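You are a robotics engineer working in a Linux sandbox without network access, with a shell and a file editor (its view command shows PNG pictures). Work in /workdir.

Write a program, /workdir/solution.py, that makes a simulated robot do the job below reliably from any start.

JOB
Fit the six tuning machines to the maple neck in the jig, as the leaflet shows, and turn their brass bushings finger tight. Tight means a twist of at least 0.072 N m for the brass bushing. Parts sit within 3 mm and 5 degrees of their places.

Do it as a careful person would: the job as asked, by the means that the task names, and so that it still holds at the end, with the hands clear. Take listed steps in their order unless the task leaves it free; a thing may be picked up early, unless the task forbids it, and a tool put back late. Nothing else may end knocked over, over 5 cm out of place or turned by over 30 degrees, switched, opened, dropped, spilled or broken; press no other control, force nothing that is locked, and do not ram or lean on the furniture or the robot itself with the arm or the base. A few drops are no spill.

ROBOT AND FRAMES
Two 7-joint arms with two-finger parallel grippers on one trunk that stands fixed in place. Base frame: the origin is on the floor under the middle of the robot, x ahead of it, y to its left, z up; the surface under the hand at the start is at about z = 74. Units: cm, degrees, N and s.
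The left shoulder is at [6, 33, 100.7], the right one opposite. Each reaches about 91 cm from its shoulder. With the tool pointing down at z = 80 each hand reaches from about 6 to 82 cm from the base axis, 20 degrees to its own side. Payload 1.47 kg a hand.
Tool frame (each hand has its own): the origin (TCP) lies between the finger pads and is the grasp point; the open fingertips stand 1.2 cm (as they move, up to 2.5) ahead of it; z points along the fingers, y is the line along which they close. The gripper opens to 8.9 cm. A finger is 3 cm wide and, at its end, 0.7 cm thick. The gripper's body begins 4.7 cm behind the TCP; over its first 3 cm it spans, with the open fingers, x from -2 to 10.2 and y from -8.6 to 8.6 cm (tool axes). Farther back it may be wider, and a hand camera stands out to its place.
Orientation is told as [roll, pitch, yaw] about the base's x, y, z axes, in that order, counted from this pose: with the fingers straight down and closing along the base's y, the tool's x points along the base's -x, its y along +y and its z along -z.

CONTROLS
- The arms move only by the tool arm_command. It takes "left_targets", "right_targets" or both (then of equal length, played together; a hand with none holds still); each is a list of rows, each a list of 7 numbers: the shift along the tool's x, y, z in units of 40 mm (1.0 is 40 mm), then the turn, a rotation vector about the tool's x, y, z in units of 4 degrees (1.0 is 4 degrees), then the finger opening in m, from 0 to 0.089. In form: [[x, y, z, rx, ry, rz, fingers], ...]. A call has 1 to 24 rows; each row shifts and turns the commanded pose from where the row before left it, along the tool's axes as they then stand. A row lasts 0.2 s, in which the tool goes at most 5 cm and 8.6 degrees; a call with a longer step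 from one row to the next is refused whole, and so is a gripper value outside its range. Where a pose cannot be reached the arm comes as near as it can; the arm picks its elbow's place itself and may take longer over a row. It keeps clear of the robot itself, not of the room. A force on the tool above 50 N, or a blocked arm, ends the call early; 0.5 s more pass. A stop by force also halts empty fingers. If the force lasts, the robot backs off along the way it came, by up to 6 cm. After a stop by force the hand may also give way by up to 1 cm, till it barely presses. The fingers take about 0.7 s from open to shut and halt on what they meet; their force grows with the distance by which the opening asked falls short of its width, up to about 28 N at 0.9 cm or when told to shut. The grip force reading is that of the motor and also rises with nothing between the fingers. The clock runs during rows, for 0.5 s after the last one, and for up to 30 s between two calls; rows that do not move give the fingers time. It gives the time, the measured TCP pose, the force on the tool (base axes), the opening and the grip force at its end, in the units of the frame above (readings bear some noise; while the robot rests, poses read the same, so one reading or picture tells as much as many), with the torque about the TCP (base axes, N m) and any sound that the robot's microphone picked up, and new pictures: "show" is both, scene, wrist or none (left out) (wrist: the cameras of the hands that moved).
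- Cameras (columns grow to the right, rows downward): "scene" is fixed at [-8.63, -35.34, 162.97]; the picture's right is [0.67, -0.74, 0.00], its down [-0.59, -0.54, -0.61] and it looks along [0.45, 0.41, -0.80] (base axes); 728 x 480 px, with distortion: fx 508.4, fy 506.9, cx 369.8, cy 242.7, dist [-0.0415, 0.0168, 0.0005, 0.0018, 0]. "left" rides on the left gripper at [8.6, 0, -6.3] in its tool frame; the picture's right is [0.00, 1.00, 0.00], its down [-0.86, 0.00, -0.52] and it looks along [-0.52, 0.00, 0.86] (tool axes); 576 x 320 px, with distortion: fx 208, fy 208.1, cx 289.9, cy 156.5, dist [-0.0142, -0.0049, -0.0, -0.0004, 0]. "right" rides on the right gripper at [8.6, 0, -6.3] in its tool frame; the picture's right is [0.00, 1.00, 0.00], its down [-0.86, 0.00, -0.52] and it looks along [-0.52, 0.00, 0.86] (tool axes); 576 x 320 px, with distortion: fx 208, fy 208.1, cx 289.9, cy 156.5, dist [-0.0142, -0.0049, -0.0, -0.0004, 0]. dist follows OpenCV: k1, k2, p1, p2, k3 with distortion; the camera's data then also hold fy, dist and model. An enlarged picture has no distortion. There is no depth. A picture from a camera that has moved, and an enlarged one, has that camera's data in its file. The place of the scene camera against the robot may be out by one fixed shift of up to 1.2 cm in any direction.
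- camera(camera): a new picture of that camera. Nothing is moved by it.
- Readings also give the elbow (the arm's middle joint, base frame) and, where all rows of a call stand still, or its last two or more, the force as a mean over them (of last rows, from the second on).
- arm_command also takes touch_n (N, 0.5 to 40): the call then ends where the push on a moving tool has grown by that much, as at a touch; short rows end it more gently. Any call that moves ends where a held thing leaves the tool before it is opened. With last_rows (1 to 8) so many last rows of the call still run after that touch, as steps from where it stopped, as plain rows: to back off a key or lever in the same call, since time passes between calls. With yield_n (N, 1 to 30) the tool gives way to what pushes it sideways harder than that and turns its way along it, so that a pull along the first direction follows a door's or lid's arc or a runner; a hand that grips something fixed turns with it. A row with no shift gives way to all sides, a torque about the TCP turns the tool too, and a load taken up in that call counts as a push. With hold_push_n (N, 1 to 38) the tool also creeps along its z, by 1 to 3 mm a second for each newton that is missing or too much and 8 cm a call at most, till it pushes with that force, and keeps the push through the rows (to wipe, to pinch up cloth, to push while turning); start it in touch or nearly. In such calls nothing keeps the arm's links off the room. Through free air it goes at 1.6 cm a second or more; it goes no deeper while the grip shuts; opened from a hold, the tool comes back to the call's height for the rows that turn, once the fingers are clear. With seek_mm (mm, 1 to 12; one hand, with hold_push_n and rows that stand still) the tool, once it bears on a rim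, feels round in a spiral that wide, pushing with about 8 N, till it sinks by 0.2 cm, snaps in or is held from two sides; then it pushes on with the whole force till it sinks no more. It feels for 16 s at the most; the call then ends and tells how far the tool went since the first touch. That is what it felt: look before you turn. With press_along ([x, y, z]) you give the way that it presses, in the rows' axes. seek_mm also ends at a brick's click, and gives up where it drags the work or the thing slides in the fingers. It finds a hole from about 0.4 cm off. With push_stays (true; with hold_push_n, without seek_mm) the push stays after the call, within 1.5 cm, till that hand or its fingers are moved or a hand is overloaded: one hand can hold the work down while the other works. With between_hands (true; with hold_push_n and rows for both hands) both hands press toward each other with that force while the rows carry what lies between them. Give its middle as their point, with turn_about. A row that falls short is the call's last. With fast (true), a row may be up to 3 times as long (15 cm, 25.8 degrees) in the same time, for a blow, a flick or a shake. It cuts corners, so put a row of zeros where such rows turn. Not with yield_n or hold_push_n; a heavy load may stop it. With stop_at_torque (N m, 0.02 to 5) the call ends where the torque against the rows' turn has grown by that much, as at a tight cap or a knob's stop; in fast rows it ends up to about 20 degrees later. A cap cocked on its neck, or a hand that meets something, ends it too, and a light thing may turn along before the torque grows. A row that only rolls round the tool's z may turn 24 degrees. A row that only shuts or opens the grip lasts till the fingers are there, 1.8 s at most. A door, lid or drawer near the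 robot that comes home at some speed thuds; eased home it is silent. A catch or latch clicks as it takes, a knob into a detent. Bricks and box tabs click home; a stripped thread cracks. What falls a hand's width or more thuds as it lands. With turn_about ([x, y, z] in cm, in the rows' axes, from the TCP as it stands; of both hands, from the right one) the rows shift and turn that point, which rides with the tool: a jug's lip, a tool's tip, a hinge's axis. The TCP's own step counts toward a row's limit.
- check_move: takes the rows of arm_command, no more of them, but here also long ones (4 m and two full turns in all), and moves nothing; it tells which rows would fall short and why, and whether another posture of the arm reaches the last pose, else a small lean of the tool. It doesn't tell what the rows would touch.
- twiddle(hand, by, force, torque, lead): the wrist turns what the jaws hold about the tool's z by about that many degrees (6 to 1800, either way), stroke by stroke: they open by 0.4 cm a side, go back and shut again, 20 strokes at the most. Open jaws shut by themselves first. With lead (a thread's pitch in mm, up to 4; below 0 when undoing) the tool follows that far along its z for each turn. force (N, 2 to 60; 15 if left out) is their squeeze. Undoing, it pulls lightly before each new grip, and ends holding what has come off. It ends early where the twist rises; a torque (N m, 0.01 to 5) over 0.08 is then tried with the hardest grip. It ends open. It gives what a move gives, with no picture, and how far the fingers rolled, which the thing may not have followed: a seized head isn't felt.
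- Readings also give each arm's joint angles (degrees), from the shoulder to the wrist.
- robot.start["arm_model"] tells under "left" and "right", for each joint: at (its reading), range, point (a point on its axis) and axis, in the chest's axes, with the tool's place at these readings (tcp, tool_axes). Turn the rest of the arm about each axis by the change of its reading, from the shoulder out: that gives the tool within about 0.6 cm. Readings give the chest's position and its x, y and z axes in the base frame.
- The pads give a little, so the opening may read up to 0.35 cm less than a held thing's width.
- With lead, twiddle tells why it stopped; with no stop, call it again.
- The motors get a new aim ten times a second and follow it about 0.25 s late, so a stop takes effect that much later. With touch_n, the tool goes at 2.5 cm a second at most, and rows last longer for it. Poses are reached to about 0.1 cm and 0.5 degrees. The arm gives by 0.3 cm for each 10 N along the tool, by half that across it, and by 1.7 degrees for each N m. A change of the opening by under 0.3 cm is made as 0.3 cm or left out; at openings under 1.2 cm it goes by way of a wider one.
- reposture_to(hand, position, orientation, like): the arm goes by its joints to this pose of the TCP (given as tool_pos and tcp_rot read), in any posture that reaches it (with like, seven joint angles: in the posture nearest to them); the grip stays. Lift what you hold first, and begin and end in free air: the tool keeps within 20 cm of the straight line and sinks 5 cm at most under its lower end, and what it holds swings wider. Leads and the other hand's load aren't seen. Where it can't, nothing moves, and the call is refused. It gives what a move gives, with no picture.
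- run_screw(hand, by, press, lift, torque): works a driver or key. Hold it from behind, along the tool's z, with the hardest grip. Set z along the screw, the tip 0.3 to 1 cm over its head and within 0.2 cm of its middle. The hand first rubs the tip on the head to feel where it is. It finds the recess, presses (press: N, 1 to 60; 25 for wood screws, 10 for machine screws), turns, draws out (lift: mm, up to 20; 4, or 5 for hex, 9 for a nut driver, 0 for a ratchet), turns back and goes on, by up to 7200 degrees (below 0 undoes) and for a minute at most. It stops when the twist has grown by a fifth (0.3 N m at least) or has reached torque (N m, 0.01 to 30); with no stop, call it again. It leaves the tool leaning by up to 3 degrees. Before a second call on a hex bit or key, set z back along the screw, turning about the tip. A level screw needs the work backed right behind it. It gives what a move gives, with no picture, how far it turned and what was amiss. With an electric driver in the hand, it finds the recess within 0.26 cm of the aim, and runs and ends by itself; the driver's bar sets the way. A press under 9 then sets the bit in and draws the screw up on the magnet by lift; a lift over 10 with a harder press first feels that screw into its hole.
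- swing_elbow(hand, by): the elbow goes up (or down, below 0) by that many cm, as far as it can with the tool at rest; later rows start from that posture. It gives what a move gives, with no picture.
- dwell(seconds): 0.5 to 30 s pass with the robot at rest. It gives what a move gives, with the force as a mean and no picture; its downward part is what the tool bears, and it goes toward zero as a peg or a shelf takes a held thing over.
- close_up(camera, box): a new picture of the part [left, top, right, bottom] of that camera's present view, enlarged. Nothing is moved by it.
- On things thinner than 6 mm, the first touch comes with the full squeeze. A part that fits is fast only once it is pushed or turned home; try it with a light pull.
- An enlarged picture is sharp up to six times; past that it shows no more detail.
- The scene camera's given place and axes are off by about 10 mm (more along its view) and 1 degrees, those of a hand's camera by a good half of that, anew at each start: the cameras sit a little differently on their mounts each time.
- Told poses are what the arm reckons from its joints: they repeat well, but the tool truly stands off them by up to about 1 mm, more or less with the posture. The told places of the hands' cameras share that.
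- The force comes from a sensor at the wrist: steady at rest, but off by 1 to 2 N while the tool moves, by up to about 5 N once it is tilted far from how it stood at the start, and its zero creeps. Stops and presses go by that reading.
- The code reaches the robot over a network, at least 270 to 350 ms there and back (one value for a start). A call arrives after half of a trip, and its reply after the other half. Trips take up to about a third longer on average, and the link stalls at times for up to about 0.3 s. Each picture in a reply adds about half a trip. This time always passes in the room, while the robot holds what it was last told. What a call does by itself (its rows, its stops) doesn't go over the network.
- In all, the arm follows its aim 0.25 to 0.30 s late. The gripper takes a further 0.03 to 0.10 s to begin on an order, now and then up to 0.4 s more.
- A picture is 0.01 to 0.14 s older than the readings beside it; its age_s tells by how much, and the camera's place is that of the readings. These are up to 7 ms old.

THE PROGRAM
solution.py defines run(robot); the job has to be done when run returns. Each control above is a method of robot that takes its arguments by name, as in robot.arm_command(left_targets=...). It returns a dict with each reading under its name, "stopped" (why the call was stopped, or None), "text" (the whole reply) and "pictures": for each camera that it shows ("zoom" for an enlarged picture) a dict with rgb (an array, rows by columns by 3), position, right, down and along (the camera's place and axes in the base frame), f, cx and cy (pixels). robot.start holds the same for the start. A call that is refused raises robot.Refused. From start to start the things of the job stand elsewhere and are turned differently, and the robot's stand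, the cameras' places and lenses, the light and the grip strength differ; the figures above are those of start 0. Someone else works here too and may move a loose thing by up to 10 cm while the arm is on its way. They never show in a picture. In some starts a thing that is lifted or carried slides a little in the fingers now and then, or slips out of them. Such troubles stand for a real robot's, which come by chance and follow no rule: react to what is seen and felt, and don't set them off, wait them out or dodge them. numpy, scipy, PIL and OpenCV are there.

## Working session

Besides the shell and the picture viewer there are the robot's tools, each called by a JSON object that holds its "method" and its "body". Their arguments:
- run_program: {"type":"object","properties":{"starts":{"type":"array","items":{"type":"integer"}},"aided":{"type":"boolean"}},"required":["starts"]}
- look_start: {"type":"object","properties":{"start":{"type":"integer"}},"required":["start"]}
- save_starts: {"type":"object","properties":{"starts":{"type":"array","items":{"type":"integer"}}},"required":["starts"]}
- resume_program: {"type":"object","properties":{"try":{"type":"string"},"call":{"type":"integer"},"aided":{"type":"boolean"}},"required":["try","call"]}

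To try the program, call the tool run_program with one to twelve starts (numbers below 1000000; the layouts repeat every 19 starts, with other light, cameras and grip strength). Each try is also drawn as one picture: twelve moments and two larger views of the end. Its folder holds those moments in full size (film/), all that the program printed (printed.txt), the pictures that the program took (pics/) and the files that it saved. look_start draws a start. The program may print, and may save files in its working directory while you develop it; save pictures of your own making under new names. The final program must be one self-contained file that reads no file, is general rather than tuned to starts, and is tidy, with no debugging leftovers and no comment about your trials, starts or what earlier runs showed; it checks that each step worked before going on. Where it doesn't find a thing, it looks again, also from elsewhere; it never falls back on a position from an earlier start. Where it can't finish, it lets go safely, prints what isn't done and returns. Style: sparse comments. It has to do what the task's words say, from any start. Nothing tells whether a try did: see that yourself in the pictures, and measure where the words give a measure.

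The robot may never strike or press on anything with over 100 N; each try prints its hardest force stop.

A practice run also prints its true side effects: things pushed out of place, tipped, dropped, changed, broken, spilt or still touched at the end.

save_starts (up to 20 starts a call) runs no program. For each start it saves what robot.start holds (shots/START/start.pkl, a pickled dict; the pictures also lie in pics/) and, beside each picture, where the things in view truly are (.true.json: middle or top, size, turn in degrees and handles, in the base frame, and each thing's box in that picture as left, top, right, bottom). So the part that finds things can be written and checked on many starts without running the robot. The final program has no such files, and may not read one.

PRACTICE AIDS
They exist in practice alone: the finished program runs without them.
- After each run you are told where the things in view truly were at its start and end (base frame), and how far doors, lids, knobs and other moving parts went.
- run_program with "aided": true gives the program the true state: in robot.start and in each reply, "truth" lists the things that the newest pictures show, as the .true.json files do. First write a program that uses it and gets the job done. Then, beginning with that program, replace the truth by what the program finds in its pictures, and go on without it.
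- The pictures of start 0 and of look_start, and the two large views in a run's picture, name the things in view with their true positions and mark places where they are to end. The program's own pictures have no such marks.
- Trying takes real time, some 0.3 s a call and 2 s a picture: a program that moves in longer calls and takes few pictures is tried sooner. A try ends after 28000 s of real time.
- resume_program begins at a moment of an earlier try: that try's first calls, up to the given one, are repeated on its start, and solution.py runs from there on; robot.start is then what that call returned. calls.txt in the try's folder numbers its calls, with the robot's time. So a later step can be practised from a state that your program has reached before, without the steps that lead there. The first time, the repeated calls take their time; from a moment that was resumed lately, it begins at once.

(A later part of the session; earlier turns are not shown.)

```bash
cd /workdir; cat src/a_base.py src/b_shapes.py src/e_room.py src/f_arm.py
```

```text
"""Fit six tuning machines to a guitar neck in its jig and turn their bushings finger tight.

Lengths are in cm and angles in degrees. Poses are 4 x 4 matrices in the base frame.
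"""
import contextlib
import itertools

import cv2
import numpy as np
from numpy.linalg import inv, norm
from scipy import ndimage
from scipy.spatial import ConvexHull
from scipy.spatial.transform import Rotation

TABLE = 74.0
UP = np.array([0.0, 0.0, 1.0])
FINGERS_DOWN = np.diag([-1.0, 1.0, -1.0, 1.0])


class Trouble(Exception):
    """A step did not work out."""


class Stuck(Exception):
    """The job cannot go on."""


# ---------------------------------------------------------------- poses

def shift(x, y=0.0, z=0.0):
    T = np.eye(4)
    T[:3, 3] = x if np.ndim(x) else (x, y, z)
    return T


def turn(x, y=0.0, z=0.0):
    T = np.eye(4)
    T[:3, :3] = cv2.Rodrigues(np.radians(np.array(x if np.ndim(x) else (x, y, z), float)))[0]
    return T


def yawed(angle):
    return turn(0, 0, angle)


def nudge(six):
    return shift(six[:3]) @ turn(six[3:6])


def carry(T, points):
    return np.asarray(points, float) @ T[:3, :3].T + T[:3, 3]


def spot(T):
    return T[:3, 3].copy()


def attitude(T):
    return shift(-T[:3, 3]) @ T


def rotvec(T):
    return Rotation.from_matrix(T[:3, :3]).as_rotvec(degrees=True)


def unit(v):
    return v / np.maximum(norm(v, axis=-1, keepdims=True), 1e-9)


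def bearing(v):
    return float(np.degrees(np.arctan2(v[1], v[0])))


def heading(angle):
    return np.array([np.cos(np.radians(angle)), np.sin(np.radians(angle)), 0.0])


def wrap(angle, period=360.0):
    return (angle + period / 2) % period - period / 2


def tilt(T):
    return float(np.degrees(np.arccos(np.clip(T[2, 2], -1, 1))))


def swing(a, b):
    """The shortest turn that takes direction a to direction b."""
    axis = np.cross(a, b)
    return turn(unit(axis) * np.degrees(np.arctan2(norm(axis), np.dot(a, b))))


def grid(*axes):
    return np.array(list(itertools.product(*axes)), float)


def tool_pose(point, yaw, pitch=0.0):
    """A positive pitch raises the camera's side of the hand."""
    return shift(point) @ yawed(yaw) @ turn(0, pitch, 0) @ FINGERS_DOWN


# ---------------------------------------------------------------- shapes of the things

def at_height(outline, z):
    return np.c_[outline, np.full(len(outline), z)]


def ring(radius, z, n=20):
    angles = np.arange(n) * 2 * np.pi / n
    return at_height(radius * np.c_[np.cos(angles), np.sin(angles)], z)


def prism(outline, low, high):
    return np.vstack([at_height(outline[:, :2], low), at_height(outline[:, :2], high)])


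def mirrored(half):
    half = np.array(half, float)
    return np.vstack([half, half[::-1] * (-1, 1)])


def rectangle(x0, x1, y0, y1):
    return np.array([[x0, y0], [x1, y0], [x1, y1], [x0, y1]], float)


# Jig: origin on the table under the middle of the pockets, x toward the leaflet, y toward the heel.
FLOOR, PLATE_TOP, BED = 2.4, 2.88, 3.6
PLATE = rectangle(-7.5, 7.5, -7.0, 6.8)
POSTS = [(side * 2.1, y) for side in (1, -1) for y in (3.8, 0.0, -3.8)]
POCKET = np.array([[-1.04, -1.045], [1.44, -1.045], [1.44, -0.848], [2.107, -0.848], [2.107, -1.697],
                   [4.245, -1.697], [4.245, 0.893], [2.107, 0.893], [2.107, 0.044], [1.44, 0.044],
                   [1.44, 1.045], [-1.04, 1.045]])
POCKETS = [POCKET * np.sign(x) + (x, y) for x, y in POSTS]
SEATS = [shift(x, y, FLOOR) @ yawed(-90 * np.sign(x)) for x, y in POSTS]
JIG = [prism(PLATE, 0, PLATE_TOP), prism(rectangle(-4.6, 4.6, 6, 51), 0, 1.2),
       prism(rectangle(-4.3, 4.3, 43, 50), 0, BED), prism(rectangle(-3.8, 3.8, 46.1, 47.3), 0, 7.7)]

# Leaflet: origin under the middle of its lower edge, x toward its back.
SHEET = np.array([[0, -21, 0], [0, 21, 0], [13.4, 21, 26.5], [13.4, -21, 26.5]], float)
LEAFLET = [np.vstack([SHEET, at_height(rectangle(13.4, 19.3, -21, 21), 0), SHEET + (0.6, 0, 0)])]

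# Tuning machine: origin under the post, y toward the key.
POST_TOP = 3.8
CASE = mirrored([[0.665, -0.91], [0.9, -0.675], [0.9, 1.055], [0.665, 1.29]])
KEY_OUTLINE = mirrored([[0.52, 2.29], [1.095, 2.87], [1.02, 3.72], [0.78, 3.97]]) + (0.39, 0)
KEY = np.vstack([prism(KEY_OUTLINE, 0.48, 0.74),
                 prism((KEY_OUTLINE - (0.39, 3.2)) * 0.88 + (0.39, 3.2), 0.33, 0.89)])
CHROME = [prism(CASE * 1.08, 0, 1.2),
          prism(ring(0.3, 0, 10), 1.2, POST_TOP),
          ring(0.22, 0, 8)[:, [0, 2, 1]].repeat(2, 0) + np.tile([[0.39, 1.3, 0.6], [0.39, 2.3, 0.6]], (8, 1))]

# Bushing: origin in the end of the shank, z toward the hexagon, x toward one of its corners.
BUSHING_TOP, FLANGE_TOP = 1.5, 1.0
HEXAGON = ring(0.697, BUSHING_TOP, 6)
BRASS = [prism(ring(0.43, 0), 0, 0.84), prism(ring(0.777, 0, 28), 0.84, FLANGE_TOP),
         prism(HEXAGON, FLANGE_TOP, BUSHING_TOP)]

# Neck: origin under the middle of the holes, y toward the heel.
HEAD_TOP, BOARD_TOP, NECK_END, BALANCE = 1.4, 2.5, 49.8, 23.3
HEAD = mirrored([[1.4, -6.89], [3.6, -5.79], [3.3, 5.79], [2.27, 8.11]])
BOARD = mirrored([[2.15, 8.4], [2.7, NECK_END]])
HOLE = ring(0.537, HEAD_TOP, 10)
NECK = [prism(HEAD, 0, HEAD_TOP), prism(BOARD * (1.02, 1), 0, BOARD_TOP + 0.2)]

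PEG_BOARD = 1.0

# The hand behind its fingers, as (low corner, high corner) in the tool frame.
HAND = np.array([[(-2.2, -5.3, -8), (2.2, 5.3, -4.7)], [(-4, -5.3, -16), (4, 5.3, -7.2)],
                 [(-6, -2.2, -12), (-2, 2.2, -7.4)], [(7.6, -2.4, -9.6), (10.8, 2.4, -5.6)],
                 [(8, -2.4, -9.6), (12.2, 2.4, -6.8)], [(3, -1.5, -13), (9, 1.5, -8)],
                 [(-4.6, -4.6, -30), (4.6, 4.6, -14)]], float)

# ---------------------------------------------------------------- the room

class Solid:
    """A convex obstacle, with the distance to keep from it."""

    def __init__(self, points, margin=0.0):
        hull = ConvexHull(points)
        self.corners, self.margin = points[hull.vertices], margin
        planes = np.unique(hull.equations.round(4), axis=0)
        self.normals, self.offsets = planes[:, :3], planes[:, 3]

    def distance(self, points):
        return (points @ self.normals.T + self.offsets).max(-1)

    def hides(self, points, eye, margin=0.0):
        """Which points lie in the solid or behind it."""
        rate = (points - eye) @ self.normals.T + 1e-9
        crossing = (margin - eye @ self.normals.T - self.offsets) / rate
        enter = np.where(rate < 0, crossing, 0).max(-1)
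        return enter < np.where(rate > 0, crossing, 1).min(-1).clip(max=1)


def solids_of(shape, T, margin=0.0):
    return [Solid(carry(T, points), margin) for points in shape]


def clearance(poses, boxes, solids):
    """For each tool pose, how far at least the boxes that ride on it stay from the solids."""
    poses = np.asarray(poses)
    axes, places = poses[:, :3, :3], poses[:, :3, 3]
    middle, half = boxes.mean(1), (boxes[:, 1] - boxes[:, 0]) / 2
    least = np.full(len(poses), 9.0)
    for solid in solids:
        local = (solid.corners - places[:, None]) @ axes
        by_box = np.maximum(boxes[:, 0] - local.max(1)[:, None], local.min(1)[:, None] - boxes[:, 1]).max(-1)
        normals = solid.normals @ axes
        offsets = places @ solid.normals.T + solid.offsets
        by_solid = (normals @ middle.T - abs(normals) @ half.T + offsets[..., None]).max(1)
        least = np.minimum(least, np.maximum(by_box, by_solid).min(1) - solid.margin)
    return least


def table_colour(view, jig):
    """The chroma of the table, which is the reddest thing around the jig."""
    points = carry(jig, at_height(grid(np.arange(-20, 8, 0.5), np.arange(-30, 25, 0.5)), 0))
    colours = chroma(view.sample(points[None], blur(view.rgb, 1)))[0][view.shows(points, 0.8)]
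    return np.median(colours[colours[:, 0] < np.percentile(colours[:, 0], 15) + 0.15], 0)


def tint(view, smooth=0.8):
    """The picture's chroma, counted from the table's."""
    return chroma(blur(view.rgb, smooth)) - view.eye.table


def like_table(tints):
    return (tints[..., 0] < 0.3) & (abs(tints[..., 1]) < 0.2)


def find_table(views, jig):
    """The table's edges in the jig's frame: (near, far, right, left)."""
    chart = Chart(jig, (-45, 50), (-90, 110), 0.5)
    bare = sum(view.shows(chart.points, 1.0) & like_table(view.sample(chart.points, tint(view))) for view in views)
    labels, _ = ndimage.label(ndimage.binary_opening(bare > 0, iterations=3))
    sizes = np.bincount(labels.ravel())
    sizes[0] = 0
    cells = chart.local[(sizes > 0.1 * sizes.max())[labels]]
    return tuple(np.percentile(cells[:, :2], [0.3, 99.7], axis=0).T.ravel())


SHEET_MARKS = marks_on(SHEET, LIGHT_INSIDE, 1.2, 1.0)
SHEET_MARKS = SHEET_MARKS[SHEET_MARKS[:, 2] < 14]


def find_leaflet(views, jig):
    """The pose behind the jig at which the sheet's border is lightest against what lies outside it."""
    places = grid(np.arange(5, 22, 0.7), np.arange(-25, 45, 0.8), [0])
    plate = Solid(carry(jig, JIG[0]))
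    best = (0.0, None)
    for angle in np.arange(-15, 16, 2.5):
        score = 0
        for view in views:
            light = np.log(blur(view.rgb[..., 2], 0.7) + 20).astype(np.float32)
            inner, outer = (carry(jig, places[:, None] + carry(yawed(angle), SHEET_MARKS[::2, :3]
                                                               + side * SHEET_MARKS[::2, 6:9])) for side in (0.5, -0.7))
            seen = view.shows(inner, 0.8) & ~plate.hides(outer, spot(view.camera))
            score = score + (np.clip(view.sample(inner, light) - view.sample(outer, light), -0.3, 0.6) * seen).sum(1)
        if score.max() > best[0]:
            best = (score.max(), jig @ shift(places[score.argmax()]) @ yawed(angle))
    return best


class Room:
    """What is known of the table and the things on it."""

    def __init__(self):
        self.jig = self.leaflet = self.neck = self.edges = None
        self.parts, self.clutter, self.columns = [], [], []

    def furniture(self):
        """The jig, and the leaflet and the wall with room to spare."""
        if self.jig is None:
            return []
        solids = solids_of(JIG, self.jig)
        if self.leaflet is not None:
            solids += solids_of(LEAFLET, self.leaflet, 1.0)
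        if self.edges is not None:
            far = self.edges[1]
            solids += solids_of([prism(rectangle(far, far + 50, -200, 200), -50, 150)], self.jig)
        return solids

    def solids(self, but=None):
        things = [thing for thing in self.parts + [self.neck] if thing is not None and thing is not but]
        return self.furniture() + self.columns + self.clutter + [solid for thing in things for solid in thing.solids]

    def table(self):
        return solids_of([prism(rectangle(-200, 200, -200, 200), -5, 0)], self.jig, -0.2)

    def on_table(self, points, margin=0.0):
        near, far, right, left = self.edges
        x, y, _ = np.moveaxis(carry(inv(self.jig), points), -1, 0)
        return (x > near + margin) & (x < far - margin) & (y > right + margin) & (y < left - margin)


# ---------------------------------------------------------------- the arms

FLANGE = (0, 0, -24.7)


def tool_angles(T):
    """Yaw, pitch and roll of a tool pose."""
    return Rotation.from_matrix((T @ FINGERS_DOWN)[:3, :3]).as_euler("ZYX", degrees=True)


def halfway(A, B):
    step = inv(A) @ B
    return A @ shift(spot(step) / 2) @ turn(rotvec(step) / 2)


def raised(T, z):
    return shift(0, 0, z - T[2, 3]) @ T


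class Arm:
    """One arm with its gripper and camera."""

    def __init__(self, robot, name, room):
        self.robot, self.name, self.room = robot, name, room
        self.reading = robot.start
        self.aim = self.pose
        self.opening = min(self.read("grip_width"), 8.9)
        self.shoulder = np.add(robot.start["chest position"], robot.start["arm_model"][name]["point"][0])
        self.side = np.sign(self.shoulder[1])
        self.eye = Eye(robot.start["pictures"][name], self.pose)
        self.held = self.grip = self.jig = None
        room.columns += solids_of([prism(ring(8, 0, 8), -50, 8)], shift(self.shoulder))

    def read(self, key):
        return self.reading[f"{self.name}_{key}"]

    @property
    def pose(self):
        T = shift(self.read("tool_pos"))
        T[:3, :3] = Rotation.from_euler("xyz", self.read("tcp_rot"), degrees=True).as_matrix()
        return T @ FINGERS_DOWN

    def boxes(self, opening=None):
        """The hand and what it holds, in the tool frame."""
        load = [carry(self.grip, solid) for solid in self.held.kind.shape] if self.held else []
        return np.array([*finger_boxes(self.read("grip_width") if opening is None else opening), *HAND,
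                         *([solid.min(0), solid.max(0)] for solid in load)])

    def wrist(self, T):
        """How far the last joint is from the middle of its range, where the camera faces away from the shoulder."""
        forearm = heading(bearing(carry(T, FLANGE) - self.shoulder)) - 0.6 * UP
        angle = bearing(forearm @ T[:3, :3])
        joint = self.side * self.read("joint angles")[6]
        return angle if abs(angle) < 155 else joint + wrap(angle - joint)

    def slack(self, T):
        """How many cm of reach are left at this pose."""
        flange = carry(T, FLANGE) - self.shoulder
        along = flange @ T[:3, 2]
        across = np.sqrt(max(flange @ flange - along ** 2, 0))
        return min(64.6 - np.hypot(across - 7.6, along), norm(flange[:2]) - 15)

    def reaches(self, T, spare=0.3):
        return self.slack(T) > spare and abs(self.wrist(T)) < 150

    def course(self, A, B, step=4.0):
        """Poses from A to B, turning the way that the wrist can."""
        a, b = tool_angles(A), tool_angles(B)
        sweep = wrap(bearing(spot(B) - self.shoulder) - bearing(spot(A) - self.shoulder))
        guess = a[0] + self.wrist(B) - self.wrist(A) + sweep
        b[0] = guess + wrap(b[0] - guess)
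        count = int(max(norm(spot(B) - spot(A)) / step, norm(b - a) / min(8.0, 4 * step))) + 1
        poses = []
        for share in np.arange(1, count + 1) / count:
            yaw, pitch, roll = a + share * (b - a)
            poses.append(tool_pose(spot(A) + share * (spot(B) - spot(A)), yaw, pitch) @ turn(-roll, 0, 0))
        return poses

    def note(self, reply, aim=None):
        """Rows go on from the commanded pose, which lies between the last aim and the measured pose."""
        self.reading = reply
        near = aim is not None and not reply["stopped"] and norm(spot(aim) - spot(self.pose)) < 0.4
        self.aim = halfway(self.pose, aim) if near else self.pose
        return reply["stopped"]

    def follow(self, poses, **options):
        """Pass through the poses; returns why the arm stopped early, if it did."""
        for first in range(0, len(poses), 24):
            chunk = poses[first:first + 24]
            steps = [inv(a) @ b for a, b in zip([self.aim] + chunk, chunk)]
            rows = [[*map(float, np.r_[spot(step), rotvec(step)] / 4), self.opening / 100] for step in steps]
            stopped = self.note(self.robot.arm_command(**{f"{self.name}_targets": rows}, **options), chunk[-1])
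            if stopped or norm(spot(self.pose) - spot(chunk[-1])) > 0.7 or norm(rotvec(inv(self.pose) @ chunk[-1])) > 4:
                return stopped or "it fell short"
        return None

    def glide(self, *stops, step=4.0, **options):
        poses, last = [], self.aim
        for stop in stops:
            poses += self.course(last, stop, step)
            last = stop
        return self.follow(poses, **options)

    def move(self, *stops, step=4.0):
        stopped = self.glide(*stops, step=step)
        if self.held and not self.holds_on():
            raise Trouble(f"the {self.held.kind.name} slipped out of the fingers")
        if stopped:
            raise Trouble(f"the {self.name} arm did not get where it was sent ({stopped})")

    def settle(self, T, within=0.04):
        for _ in range(3):
            if norm(spot(self.pose) - spot(T)) < within:
                break
            self.move(T)

    def fingers(self, opening):
        self.opening = opening
        self.follow([self.aim])
        return self.read("grip_width")

    def routes(self, T):
        """Level ways to T over the things: straight, or by a place in the open where the hand turns."""
        A = self.aim
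        front = self.room.jig[0, 3] - 13
        hubs = [None] + [(x, y) for x in (front, 32) for y in (A[1, 3], T[1, 3], (A[1, 3] + T[1, 3]) / 2)]
        hubs += [(x, 0) for x in (38, 32, 28, 25)]
        low, high = sorted((A[2, 3], T[2, 3]))
        yield [A, T]
        for heights in ([high, low, high + 2, high + 5], TABLE + np.array([11, 14, 18, 23]), [TABLE + 32]):
            for hub, z in itertools.product(hubs, heights):
                turning = [shift(*hub, z) @ attitude(end) for end in (A, T)] if hub else []
                if all(abs(self.wrist(P) - self.wrist(end)) < 90 and self.reaches(P) for P, end in zip(turning, (A, T))):
                    yield [raised(A, z), *turning, raised(T, z)]

    def way_to(self, T):
        solids, boxes = self.room.solids(self.held), self.boxes(max(self.opening, self.read("grip_width")))
        above = [shift(0, 0, 12) @ end for end in (self.aim, T)]
        enough = min(1.0, clearance(above, boxes, solids).min() - 0.1)
        for stops in self.routes(T):
            poses = [P for a, b in zip(stops, stops[1:]) for P in [a] + self.course(a, b, 2.0)]
            if (min(map(self.slack, poses)) > min(0, self.slack(self.aim) - 0.1)
                    and clearance(poses, boxes, solids).min() > enough):
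                return [P for P in stops if not np.allclose(P, self.aim) and not np.allclose(P, T)] + [T]
        return None

    def straighten(self, limit=45):
        """Rows let the elbow wander toward the ends of the joints; bring it back upright, in the open."""
        if abs(self.read("joint angles")[2]) < limit or self.held:
            return
        place = np.array([34, 22 * self.side, TABLE + 28])
        wrist = np.clip(self.wrist(self.aim), -110, 110)
        azimuth = bearing(place - self.shoulder)
        T = tool_pose(place, azimuth + 180 + wrist)
        if self.glide(*(self.way_to(T) or [raised(self.aim, T[2, 3])])) and self.pose[2, 3] < TABLE + 20:
            self.move(raised(self.aim, TABLE + 20))
        like = [-self.side * azimuth, -30, 0, 140, 0, 70, self.side * wrist]
        self.note(self.robot.reposture_to(hand=self.name, position=place.tolist(), like=list(map(float, like)),
                                          orientation=tool_angles(T)[::-1].tolist()), T)

    def travel(self, T, step=4.0):
        self.straighten()
        stops = self.way_to(T)
        if stops is None:
            raise Trouble(f"no free way for the {self.name} arm")
        self.move(*stops, step=step)

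    def park(self):
        T = tool_pose((27, 45 * self.side, TABLE + 31), 90 * self.side)
        if norm(spot(self.pose) - spot(T)) > 1:
            self.travel(T)

    def fits(self, T, opening, solids, room=0.25):
        """Whether the open hand can come straight down to this pose."""
        poses = [shift(0, 0, z) @ T for z in (0, 2, 4, 6)]
        boxes = np.vstack([finger_boxes(opening), HAND])
        return all(self.reaches(P) for P in poses[::3]) and clearance(poses, boxes, solids).min() > room

    def feel(self, T, force, step):
        """Move toward T; returns whether the hand touched something on the way."""
        stopped = self.glide(T, step=step, touch_n=force)
        if stopped and "force" not in stopped:
            raise Trouble(f"the {self.name} arm stopped ({stopped})")
        return bool(stopped)

    def rise(self, height):
        self.move(shift(0, 0, height) @ self.aim, step=2.0)

    def roll(self, angle, **options):
        """Turn about the tool's axis alone; returns why the arm stopped early, if it did."""
        count = int(np.ceil(abs(angle) / 24))
        rows = [[0, 0, 0, 0, 0, angle / count / 4, self.opening / 100]] * count
        return self.note(self.robot.arm_command(**{f"{self.name}_targets": rows}, **options), self.aim @ yawed(angle))

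    def holds_on(self):
        low, high = self.held.kind.widths
        return low < self.read("grip_width") < high

    def grasp(self, part, handle):
        """Shut the fingers on a part, which draws its handle to the middle between them."""
        self.fingers(0)
        grip = inv(self.pose) @ part.pose
        self.held, self.grip = part, shift(0, -carry(grip, handle)[1], 0) @ grip
        if not self.holds_on():
            self.release(part.kind.opening)
            raise Trouble(f"the fingers missed the {part.kind.name}")

    def release(self, opening):
        """Let go; the part is taken to stay where it was held."""
        part, self.held = self.held, None
        if part:
            part.put(self.pose @ self.grip)
        self.fingers(opening)

    def snap(self, point=None, width=None):
        """A picture, enlarged to span that width around the point."""
        if point is None:
            picture = self.robot.camera(camera=self.name)["pictures"][self.name]
        else:
            picture = self.robot.close_up(camera=self.name, box=self.eye.box(self.pose, point, width))["pictures"]["zoom"]
        return View(picture, self.eye, self.read("grip_width"))

    def viewpoints(self, point, distance, yaw, pitch, aside):
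        """Free poses that give a clear sight of the point, those nearest to the wish first."""
        camera = self.eye.mount @ nudge(self.eye.error)
        wishes = sorted(grid(np.arange(-165, 181, 15), (0, 12, -12, 24, -24, 36), (0, 4, 9, 16)),
                        key=lambda w: abs(w[0]) / 2 + abs(w[1]) + 3 * w[2])
        poses = [tool_pose(point, yaw + dyaw, pitch + dpitch) @ shift(-carry(camera, (aside, 0, distance + farther)))
                 for dyaw, dpitch, farther in wishes if -25 <= pitch + dpitch <= 50]
        poses = [T for T in poses if self.reaches(T, 1.0) and carry(T, (0, 0, 2.5))[2] > TABLE + 3]
        solids = self.room.solids(self.held)
        screens = [solid for solid in self.room.furniture() if solid.distance(point) > 0.05]
        for first in range(0, len(poses), 40):
            batch = poses[first:first + 40]
            for T, room in zip(batch, clearance(batch, self.boxes(), solids)):
                if room > 1.2 and not any(solid.hides(point, spot(T @ camera)) for solid in screens):
                    yield T

    def look(self, point, distance, yaw, pitch, width, aside=0):
        self.straighten()
        for T in itertools.islice(self.viewpoints(point, distance, yaw, pitch, aside), 8):
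            stops = self.way_to(T)
            if stops:
                self.move(*stops)
                return self.snap(point, width)
        raise Trouble(f"the {self.name} hand has no view of the place")
```

```bash
cd /workdir; cat src/c_view.py src/d_jig.py src/g_neck.py
```

```text
# ---------------------------------------------------------------- pictures

def fingertip(opening):
    """How far the fingertips stand ahead of the TCP."""
    return float(np.interp(opening, [0, 0.6, 2, 3.5, 5, 7, 8.9], [2.42, 2.46, 2.5, 2.42, 2.25, 1.85, 1.2]))


def finger_boxes(opening):
    """(low corner, high corner) of the parts of both fingers, in the tool frame."""
    half, tip = opening / 2, fingertip(opening)
    one = [((-1.5, half, tip - 6), (1.5, half + 0.7, tip)),
           ((-1.5, half, tip - 6), (1.5, half + 1.45, tip - 2.4)),
           ((-1.9, half + 0.3, tip - 9), (1.9, half + 4.1, tip - 5.0))]
    other = [((a[0], -b[1], a[2]), (b[0], -a[1], b[2])) for a, b in one]
    return np.array(one + other)


def camera_pose(picture):
    u, _, vt = np.linalg.svd(np.stack([picture["right"], picture["down"], picture["along"]], 1))
    T = shift(picture["position"])
    T[:3, :3] = u @ vt
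    return T


class View:
    """A picture from a hand camera, with the place it was taken from."""

    def __init__(self, picture, eye, opening):
        self.picture, self.eye, self.opening = picture, eye, opening
        self.rgb = picture["rgb"].astype(np.float32)
        self.told = camera_pose(picture)
        self.tool = self.told @ inv(eye.mount)

    @property
    def camera(self):
        return self.told @ nudge(self.eye.error)

    def pixels(self, local):
        p = self.picture
        depth = np.maximum(local[..., 2], 0.5)
        x, y = local[..., 0] / depth, local[..., 1] / depth
        if "dist" in p:
            k1, k2, p1, p2, k3 = p["dist"]
            r2 = np.minimum(x * x + y * y, 3.5)
            gain = 1 + r2 * (k1 + r2 * (k2 + r2 * k3))
            x, y = (x * gain + 2 * p1 * x * y + p2 * (r2 + 2 * x * x),
                    y * gain + 2 * p2 * x * y + p1 * (r2 + 2 * y * y))
        return np.stack([p["cx"] + p["f"] * x, p["cy"] + p.get("fy", p["f"]) * y], -1)

    def project(self, points):
        return self.pixels(carry(inv(self.camera), points))

    def ray(self, pixel):
        p, local = self.picture, np.array([0.0, 0.0, 1.0])
        for _ in range(6):
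            local[:2] += (pixel - self.pixels(local)) / p["f"]
        return self.camera[:3, :3] @ unit(local)

    def scale(self, point):
        """Pixels for each cm at that point."""
        return self.picture["f"] / max(carry(inv(self.camera), point)[2], 1.0)

    def shows(self, points, margin=0.1):
        """Which of the points lie in the picture and not behind a finger."""
        uv = self.project(points)
        rows, columns = self.rgb.shape[:2]
        seen = (uv[..., 0] > 2) & (uv[..., 0] < columns - 3) & (uv[..., 1] > 2) & (uv[..., 1] < rows - 3)
        start = carry(inv(self.tool), spot(self.camera))
        way = carry(inv(self.tool), points) - start + 1e-9
        for low, high in finger_boxes(self.opening):
            a, b = (low - margin - start) / way, (high + margin - start) / way
            enter, leave = np.minimum(a, b).max(-1), np.maximum(a, b).min(-1)
            seen &= ~((enter < leave) & (enter < 1))
        return seen

    def sample(self, points, image=None):
        uv = self.project(points).astype(np.float32)
        return cv2.remap(self.rgb if image is None else image, uv[..., 0], uv[..., 1], cv2.INTER_LINEAR,
                         borderMode=cv2.BORDER_REPLICATE)


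class Eye:
    """A hand camera: its told mount in the tool frame, and how far the true one is from that."""

    def __init__(self, picture, tool):
        self.lens = {key: value for key, value in picture.items() if key != "rgb"}
        self.rows, self.columns = picture["rgb"].shape[:2]
        self.mount = inv(tool) @ camera_pose(picture)
        self.error = np.zeros(6)
        self.table = None

    def box(self, tool, point, width):
        """The part of the picture that spans that width around a point."""
        x, y, depth = carry(inv(tool @ self.mount @ nudge(self.error)), point)
        size = np.array([self.columns, self.rows])
        half = size / 2 * np.clip(width * self.lens["f"] / depth / self.columns, 1 / 6, 1)
        middle = np.array([self.lens["cx"], self.lens["cy"]]) + self.lens["f"] * np.array([x, y]) / depth
        middle = np.clip(middle, half, size - half)
        return [int(round(v)) for v in (*(middle - half), *(middle + half))]


class Chart:
    """A grid of cells on the xy plane of a pose; rows run along its x."""

    def __init__(self, T, xs, ys, cell):
        self.T, self.cell, self.corner = T, cell, np.array([xs[0], ys[0]], float)
        x, y = np.meshgrid(np.arange(xs[0], xs[1], cell), np.arange(ys[0], ys[1], cell), indexing="ij")
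        self.local = np.stack([x, y, 0 * x], -1)
        self.points = carry(T, self.local)
        self.shape = x.shape

    def point(self, row, column):
        return carry(self.T, np.r_[self.corner + self.cell * np.array([row, column]), 0])

    def fill(self, outline, value=1.0, image=None):
        image = np.zeros(self.shape, np.float32) if image is None else image
        corners = ((np.asarray(outline)[:, :2] - self.corner) / self.cell)[:, ::-1]
        return cv2.fillPoly(image, [np.round(corners * 16).astype(np.int32)], value, shift=4)


def blur(image, sigma):
    return cv2.GaussianBlur(image, (0, 0), sigma)


def chroma(rgb):
    """log(green / red) and log(green / blue); a colour cast only offsets them."""
    logs = np.log(rgb + 8.0)
    return np.stack([logs[..., 1] - logs[..., 0], logs[..., 1] - logs[..., 2]], -1)


def best_match(view, chart, image, draw, angles, radius, screens=()):
    """Where a drawn pattern best correlates with a view laid on the chart: (score, pose)."""
    laid = view.sample(chart.points, image)
    seen = view.shows(chart.points, 0.5).astype(np.float32)
    for solid in screens:
        seen[solid.hides(chart.points - 1.5 * UP, spot(view.camera), 0.3)] = 0
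    if seen.sum() < 100:
        return 0.0, None
    laid = (laid - laid[seen > 0].mean()) * seen
    stamp = Chart(np.eye(4), (-radius, radius + 1e-6), (-radius, radius + 1e-6), chart.cell)

    def correlate(a, b):
        return cv2.filter2D(a, -1, b, borderType=cv2.BORDER_CONSTANT)

    best = (0.0, None)
    for angle in angles:
        pattern, area = draw(stamp, yawed(angle))
        pattern = blur(pattern, 1.0) * area
        count = np.maximum(correlate(seen, area), 1)
        s, t = correlate(laid, area), correlate(seen, pattern)
        spread = (np.maximum(correlate(laid ** 2, area) - s * s / count, 0.003 * count)
                  * np.maximum(correlate(seen, pattern ** 2) - t * t / count, 0.003 * count))
        score = (correlate(laid, pattern) - s * t / count) / np.sqrt(spread) * np.sqrt(count / area.sum())
        row, column = np.unravel_index(score.argmax(), score.shape)
        if score[row, column] > best[0]:
            best = (float(score[row, column]), shift(chart.point(row, column)) @ attitude(chart.T) @ yawed(angle))
    return best


# ---------------------------------------------------------------- fitting outlines to edges

ANY_EDGE, LIGHT_INSIDE, DARK_INSIDE, RED_INSIDE, RED_OUTSIDE, YELLOW_INSIDE = range(6)


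def marks_on(loop, kind, spacing, inset=0.0):
    """Rows of (point, tangent, inward direction, kind of edge) along a closed loop."""
    loop = np.asarray(loop, float)
    ahead = np.roll(loop, -1, 0)
    axis = unit(np.cross(loop - loop.mean(0), ahead - loop.mean(0)).sum(0))
    rows, run = [], 0.0
    for a, b in zip(loop, ahead):
        length = norm(b - a) - 2 * inset
        count = int((run + length) / spacing) - int(run / spacing) if length > 0 else 0
        run += max(length, 0)
        along = unit(b - a)
        for k in range(count):
            rows.append(np.r_[a + along * (inset + length * (k + 0.5) / count), along, np.cross(axis, along), kind])
    return np.array(rows).reshape(-1, 10)


def flatten(points, eye):
    """Points as seen from the eye, on a plane square to the line of sight."""
    look = unit(points.mean(0) - eye) if points.ndim > 1 else unit(points - eye)
    local = (points - eye) @ swing(UP, look)[:3, :3]
    return (local[:, :2] / local[:, 2:]).astype(np.float32)


def silhouette(solid, eye):
    return solid[cv2.convexHull(flatten(solid, eye) * 1000, returnPoints=False)[:, 0]]


def covered(points, solid, eye, margin=0.03):
    """Which points appear inside the outline of a convex solid, or within the margin of it."""
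    flat = flatten(np.vstack([solid, points]), eye) * float(norm(solid.mean(0) - eye))
    hull = cv2.convexHull(flat[:len(solid)])
    return np.array([cv2.pointPolygonTest(hull, (float(u), float(v)), True) > -margin
                     for u, v in flat[len(solid):]], bool)


def find_edges(view, T, marks, reach):
    """For each mark in view: its point, the nearby edge's pixel, the normal there and whether there is one."""
    points = carry(T, marks[:, :3])
    seen = view.shows(points)
    marks, points = marks[seen], points[seen]
    if len(marks) == 0:
        return np.zeros((0, 3)), np.zeros((0, 2)), np.zeros((0, 2)), np.zeros(0, bool)
    uv = view.project(points)
    tangent = unit(view.project(points + 0.01 * marks[:, 3:6] @ T[:3, :3].T) - uv)
    inward = view.project(points + 0.01 * marks[:, 6:9] @ T[:3, :3].T) - uv
    normal = np.c_[-tangent[:, 1], tangent[:, 0]]
    normal *= np.where((normal * inward).sum(1) < 0, -1, 1)[:, None]
    span = max(reach * view.scale(points.mean(0)), 2.0)
    steps = np.arange(-np.ceil(span) - 2, np.ceil(span) + 2.1, 0.5)
    lines = uv[:, None] + normal[:, None] * steps[None, :, None]
    profile = 0
    for side in (-1, 0, 1):
        q = (lines + side * tangent[:, None]).astype(np.float32)
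        profile = profile + cv2.remap(view.rgb, q[..., 0], q[..., 1], cv2.INTER_CUBIC,
                                      borderMode=cv2.BORDER_REPLICATE) / 3
    slope = 2 * ndimage.gaussian_filter1d(profile, 1.6, axis=1, order=1)
    level = profile.mean(1, keepdims=True) + 8
    yellow = (slope[..., 1] / level[..., 1] - slope[..., 2] / level[..., 2]) * level[..., 1]
    strengths = np.stack([norm(slope, axis=2) / 1.5, slope.mean(2), -slope.mean(2), slope[..., 0], -slope[..., 0], yellow])
    strength = strengths[marks[:, 9].astype(int), np.arange(len(marks))]
    peak = (strength >= np.roll(strength, 1, 1)) & (strength >= np.roll(strength, -1, 1)) & (abs(steps) <= span)
    worth = np.where(peak, np.sqrt(np.maximum(strength, 0)) * np.exp(-0.5 * (steps / span) ** 2), 0)
    at = np.clip(worth.argmax(1), 1, len(steps) - 2)
    before, top, after = (strength[np.arange(len(marks)), at + k] for k in (-1, 0, 1))
    offset = steps[at] + 0.5 * np.clip(0.5 * (before - after) / np.minimum(before - 2 * top + after, -1e-6), -1, 1)
    found = (worth.max(1) > 0) & (top > 1.2 + 0.012 * profile.mean((1, 2)))
    return marks[:, :3], uv + normal * offset[:, None], normal, found


def fit(views, marks_of, T, slack, reaches, about=(0, 0, 0), eye=None, axes=np.eye(4), screens=()):
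    """Move a thing's pose until its marks lie on edges in all views: (pose, share of marks that do).

    slack says how far it may shift along and turn about the axes; with eye, the camera's mount is fitted too.
    """
    pivot = shift(carry(T, about)) @ attitude(axes)
    relative = inv(pivot) @ T
    slack = np.r_[slack, [0.6] * 6 if eye else []]
    values = np.r_[np.zeros(6), eye.error if eye else []]

    def moved(x):
        return pivot @ nudge(x) @ relative

    def edges(view, pose, reach):
        camera = spot(view.camera)
        marks = marks_of(carry(inv(pose), camera))
        for solid in screens:
            marks = marks[~solid.hides(carry(pose, marks[:, :3]), camera, solid.margin)]
        return find_edges(view, pose, marks, reach)

    def misses(x, found):
        pose = moved(x)
        if eye:
            eye.error = x[6:]
        return np.concatenate([((view.project(carry(pose, points)) - edge) * normal).sum(1)[ok]
                               for view, (points, edge, normal, ok) in zip(views, found)])

    share = 0.0
    scale = np.mean([view.scale(spot(pivot)) for view in views])
    for reach in reaches:
        found = [edges(view, moved(values), reach) for view in views]
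        for _ in range(4):
            miss = misses(values, found)
            if len(miss) < 12:
                return T, 0.0
            weight = 1 / (1 + (miss / max(0.5, reach * scale / 3)) ** 2)
            slopes = np.stack([(misses(values + 1e-3 * step, found) - miss) / 1e-3 for step in np.eye(len(values))], 1)
            weighted = slopes.T * weight / max(1.0, reach * scale / 3) ** 2
            values = values - np.linalg.solve(weighted @ slopes + np.diag(1 / slack ** 2),
                                              weighted @ miss + values / slack ** 2)
        share = (abs(misses(values, found)) < max(1.0, 0.04 * scale)).sum() / sum(len(f[3]) for f in found)
    return moved(values), float(share)


# ---------------------------------------------------------------- the jig

POCKET_MARKS = np.vstack([marks_on(at_height(p, FLOOR), RED_INSIDE, 0.35, 0.3) for p in POCKETS])
PLATE_MARKS = marks_on(at_height(PLATE, PLATE_TOP), RED_OUTSIDE, 0.4, 0.5)
PLANK_MARKS = marks_on(at_height(rectangle(-4.6, 4.6, 10, 39), 1.2), LIGHT_INSIDE, 0.8)
PLANK_MARKS = PLANK_MARKS[abs(PLANK_MARKS[:, 0]) > 4.59]


def jig_marks(eye):
    """A pocket's floor ends at the foot of a wall that faces the camera, else at the top of the wall."""
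    marks = POCKET_MARKS.copy()
    facing = (unit(eye - marks[:, :3]) * marks[:, 6:9]).sum(1)
    marks[facing < 0, 2] = PLATE_TOP
    rim = PLATE_MARKS[((eye - PLATE_MARKS[:, :3]) * PLATE_MARKS[:, 6:9]).sum(1) > 0]
    return np.vstack([marks[(facing > 0) | (facing < -0.15)], rim])


def draw_jig(stamp, T):
    def outline(points):
        return carry(T, at_height(points, 0))

    pattern = 1 - stamp.fill(outline(PLATE))
    for pocket in POCKETS:
        stamp.fill(outline(pocket), 1.0, pattern)
    return pattern, stamp.fill(outline(PLATE * 1.12))


def find_jig(view, around, radius):
    chart = Chart(shift(around[0], around[1], TABLE + 2.7), (-radius, radius), (-radius, radius), 0.2)
    score, T = best_match(view, chart, np.log(view.rgb[..., 0] + 15), draw_jig, np.arange(-16, 17, 4), 11.4)
    return score, None if T is None else shift(0, 0, -2.7) @ T


# ---------------------------------------------------------------- finding the neck

HOLE_MARKS = np.vstack([marks_on(HOLE + (x, y, 0), DARK_INSIDE, 0.3) for x, y in POSTS])
HEAD_MARKS = marks_on(at_height(HEAD, HEAD_TOP - 0.05), LIGHT_INSIDE, 0.3, 0.4)
HEAD_MARKS = HEAD_MARKS[HEAD_MARKS[:, 1] < 7.5]
BOARD_MARKS = marks_on(at_height(BOARD, BOARD_TOP), ANY_EDGE, 0.5, 0.4)
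BOARD_MARKS = BOARD_MARKS[BOARD_MARKS[:, 1] > 9]


class Neck:
    name = "neck"
    shape = NECK
    anchor = middle = np.array([0, BALANCE, BOARD_TOP])
    opening, widths = 6.4, (4.3, 5.1)

    @staticmethod
    def marks(eye):
        """The head's outline counts only where no side wall shows below it."""
        back = ((eye - HEAD_MARKS[:, :3]) * HEAD_MARKS[:, 6:9]).sum(1) > 0
        return np.vstack([HOLE_MARKS, HEAD_MARKS[back], BOARD_MARKS])


def draw_neck(stamp, T):
    def outline(points):
        return carry(T @ shift(0, -21.5, 0), at_height(points, 0))

    pattern = stamp.fill(outline(BOARD), 0.6, stamp.fill(outline(HEAD)))
    return pattern, cv2.dilate((pattern > 0).astype(np.float32), np.ones((7, 7)))


def find_neck(view, room):
    """Where the neck lies on the table, if it is in view: (score, pose)."""
    near, far, right, left = room.edges
    chart = Chart(room.jig @ shift(0, 0, 2), (near - 4, far), (right, left), 0.5)
    tints = np.clip(tint(view)[..., 0], 0, 0.6)
    score, T = best_match(view, chart, tints, draw_neck, np.arange(0, 360, 4), 31, room.furniture())
    return score, None if T is None else T @ shift(0, -21.5, -2)
```

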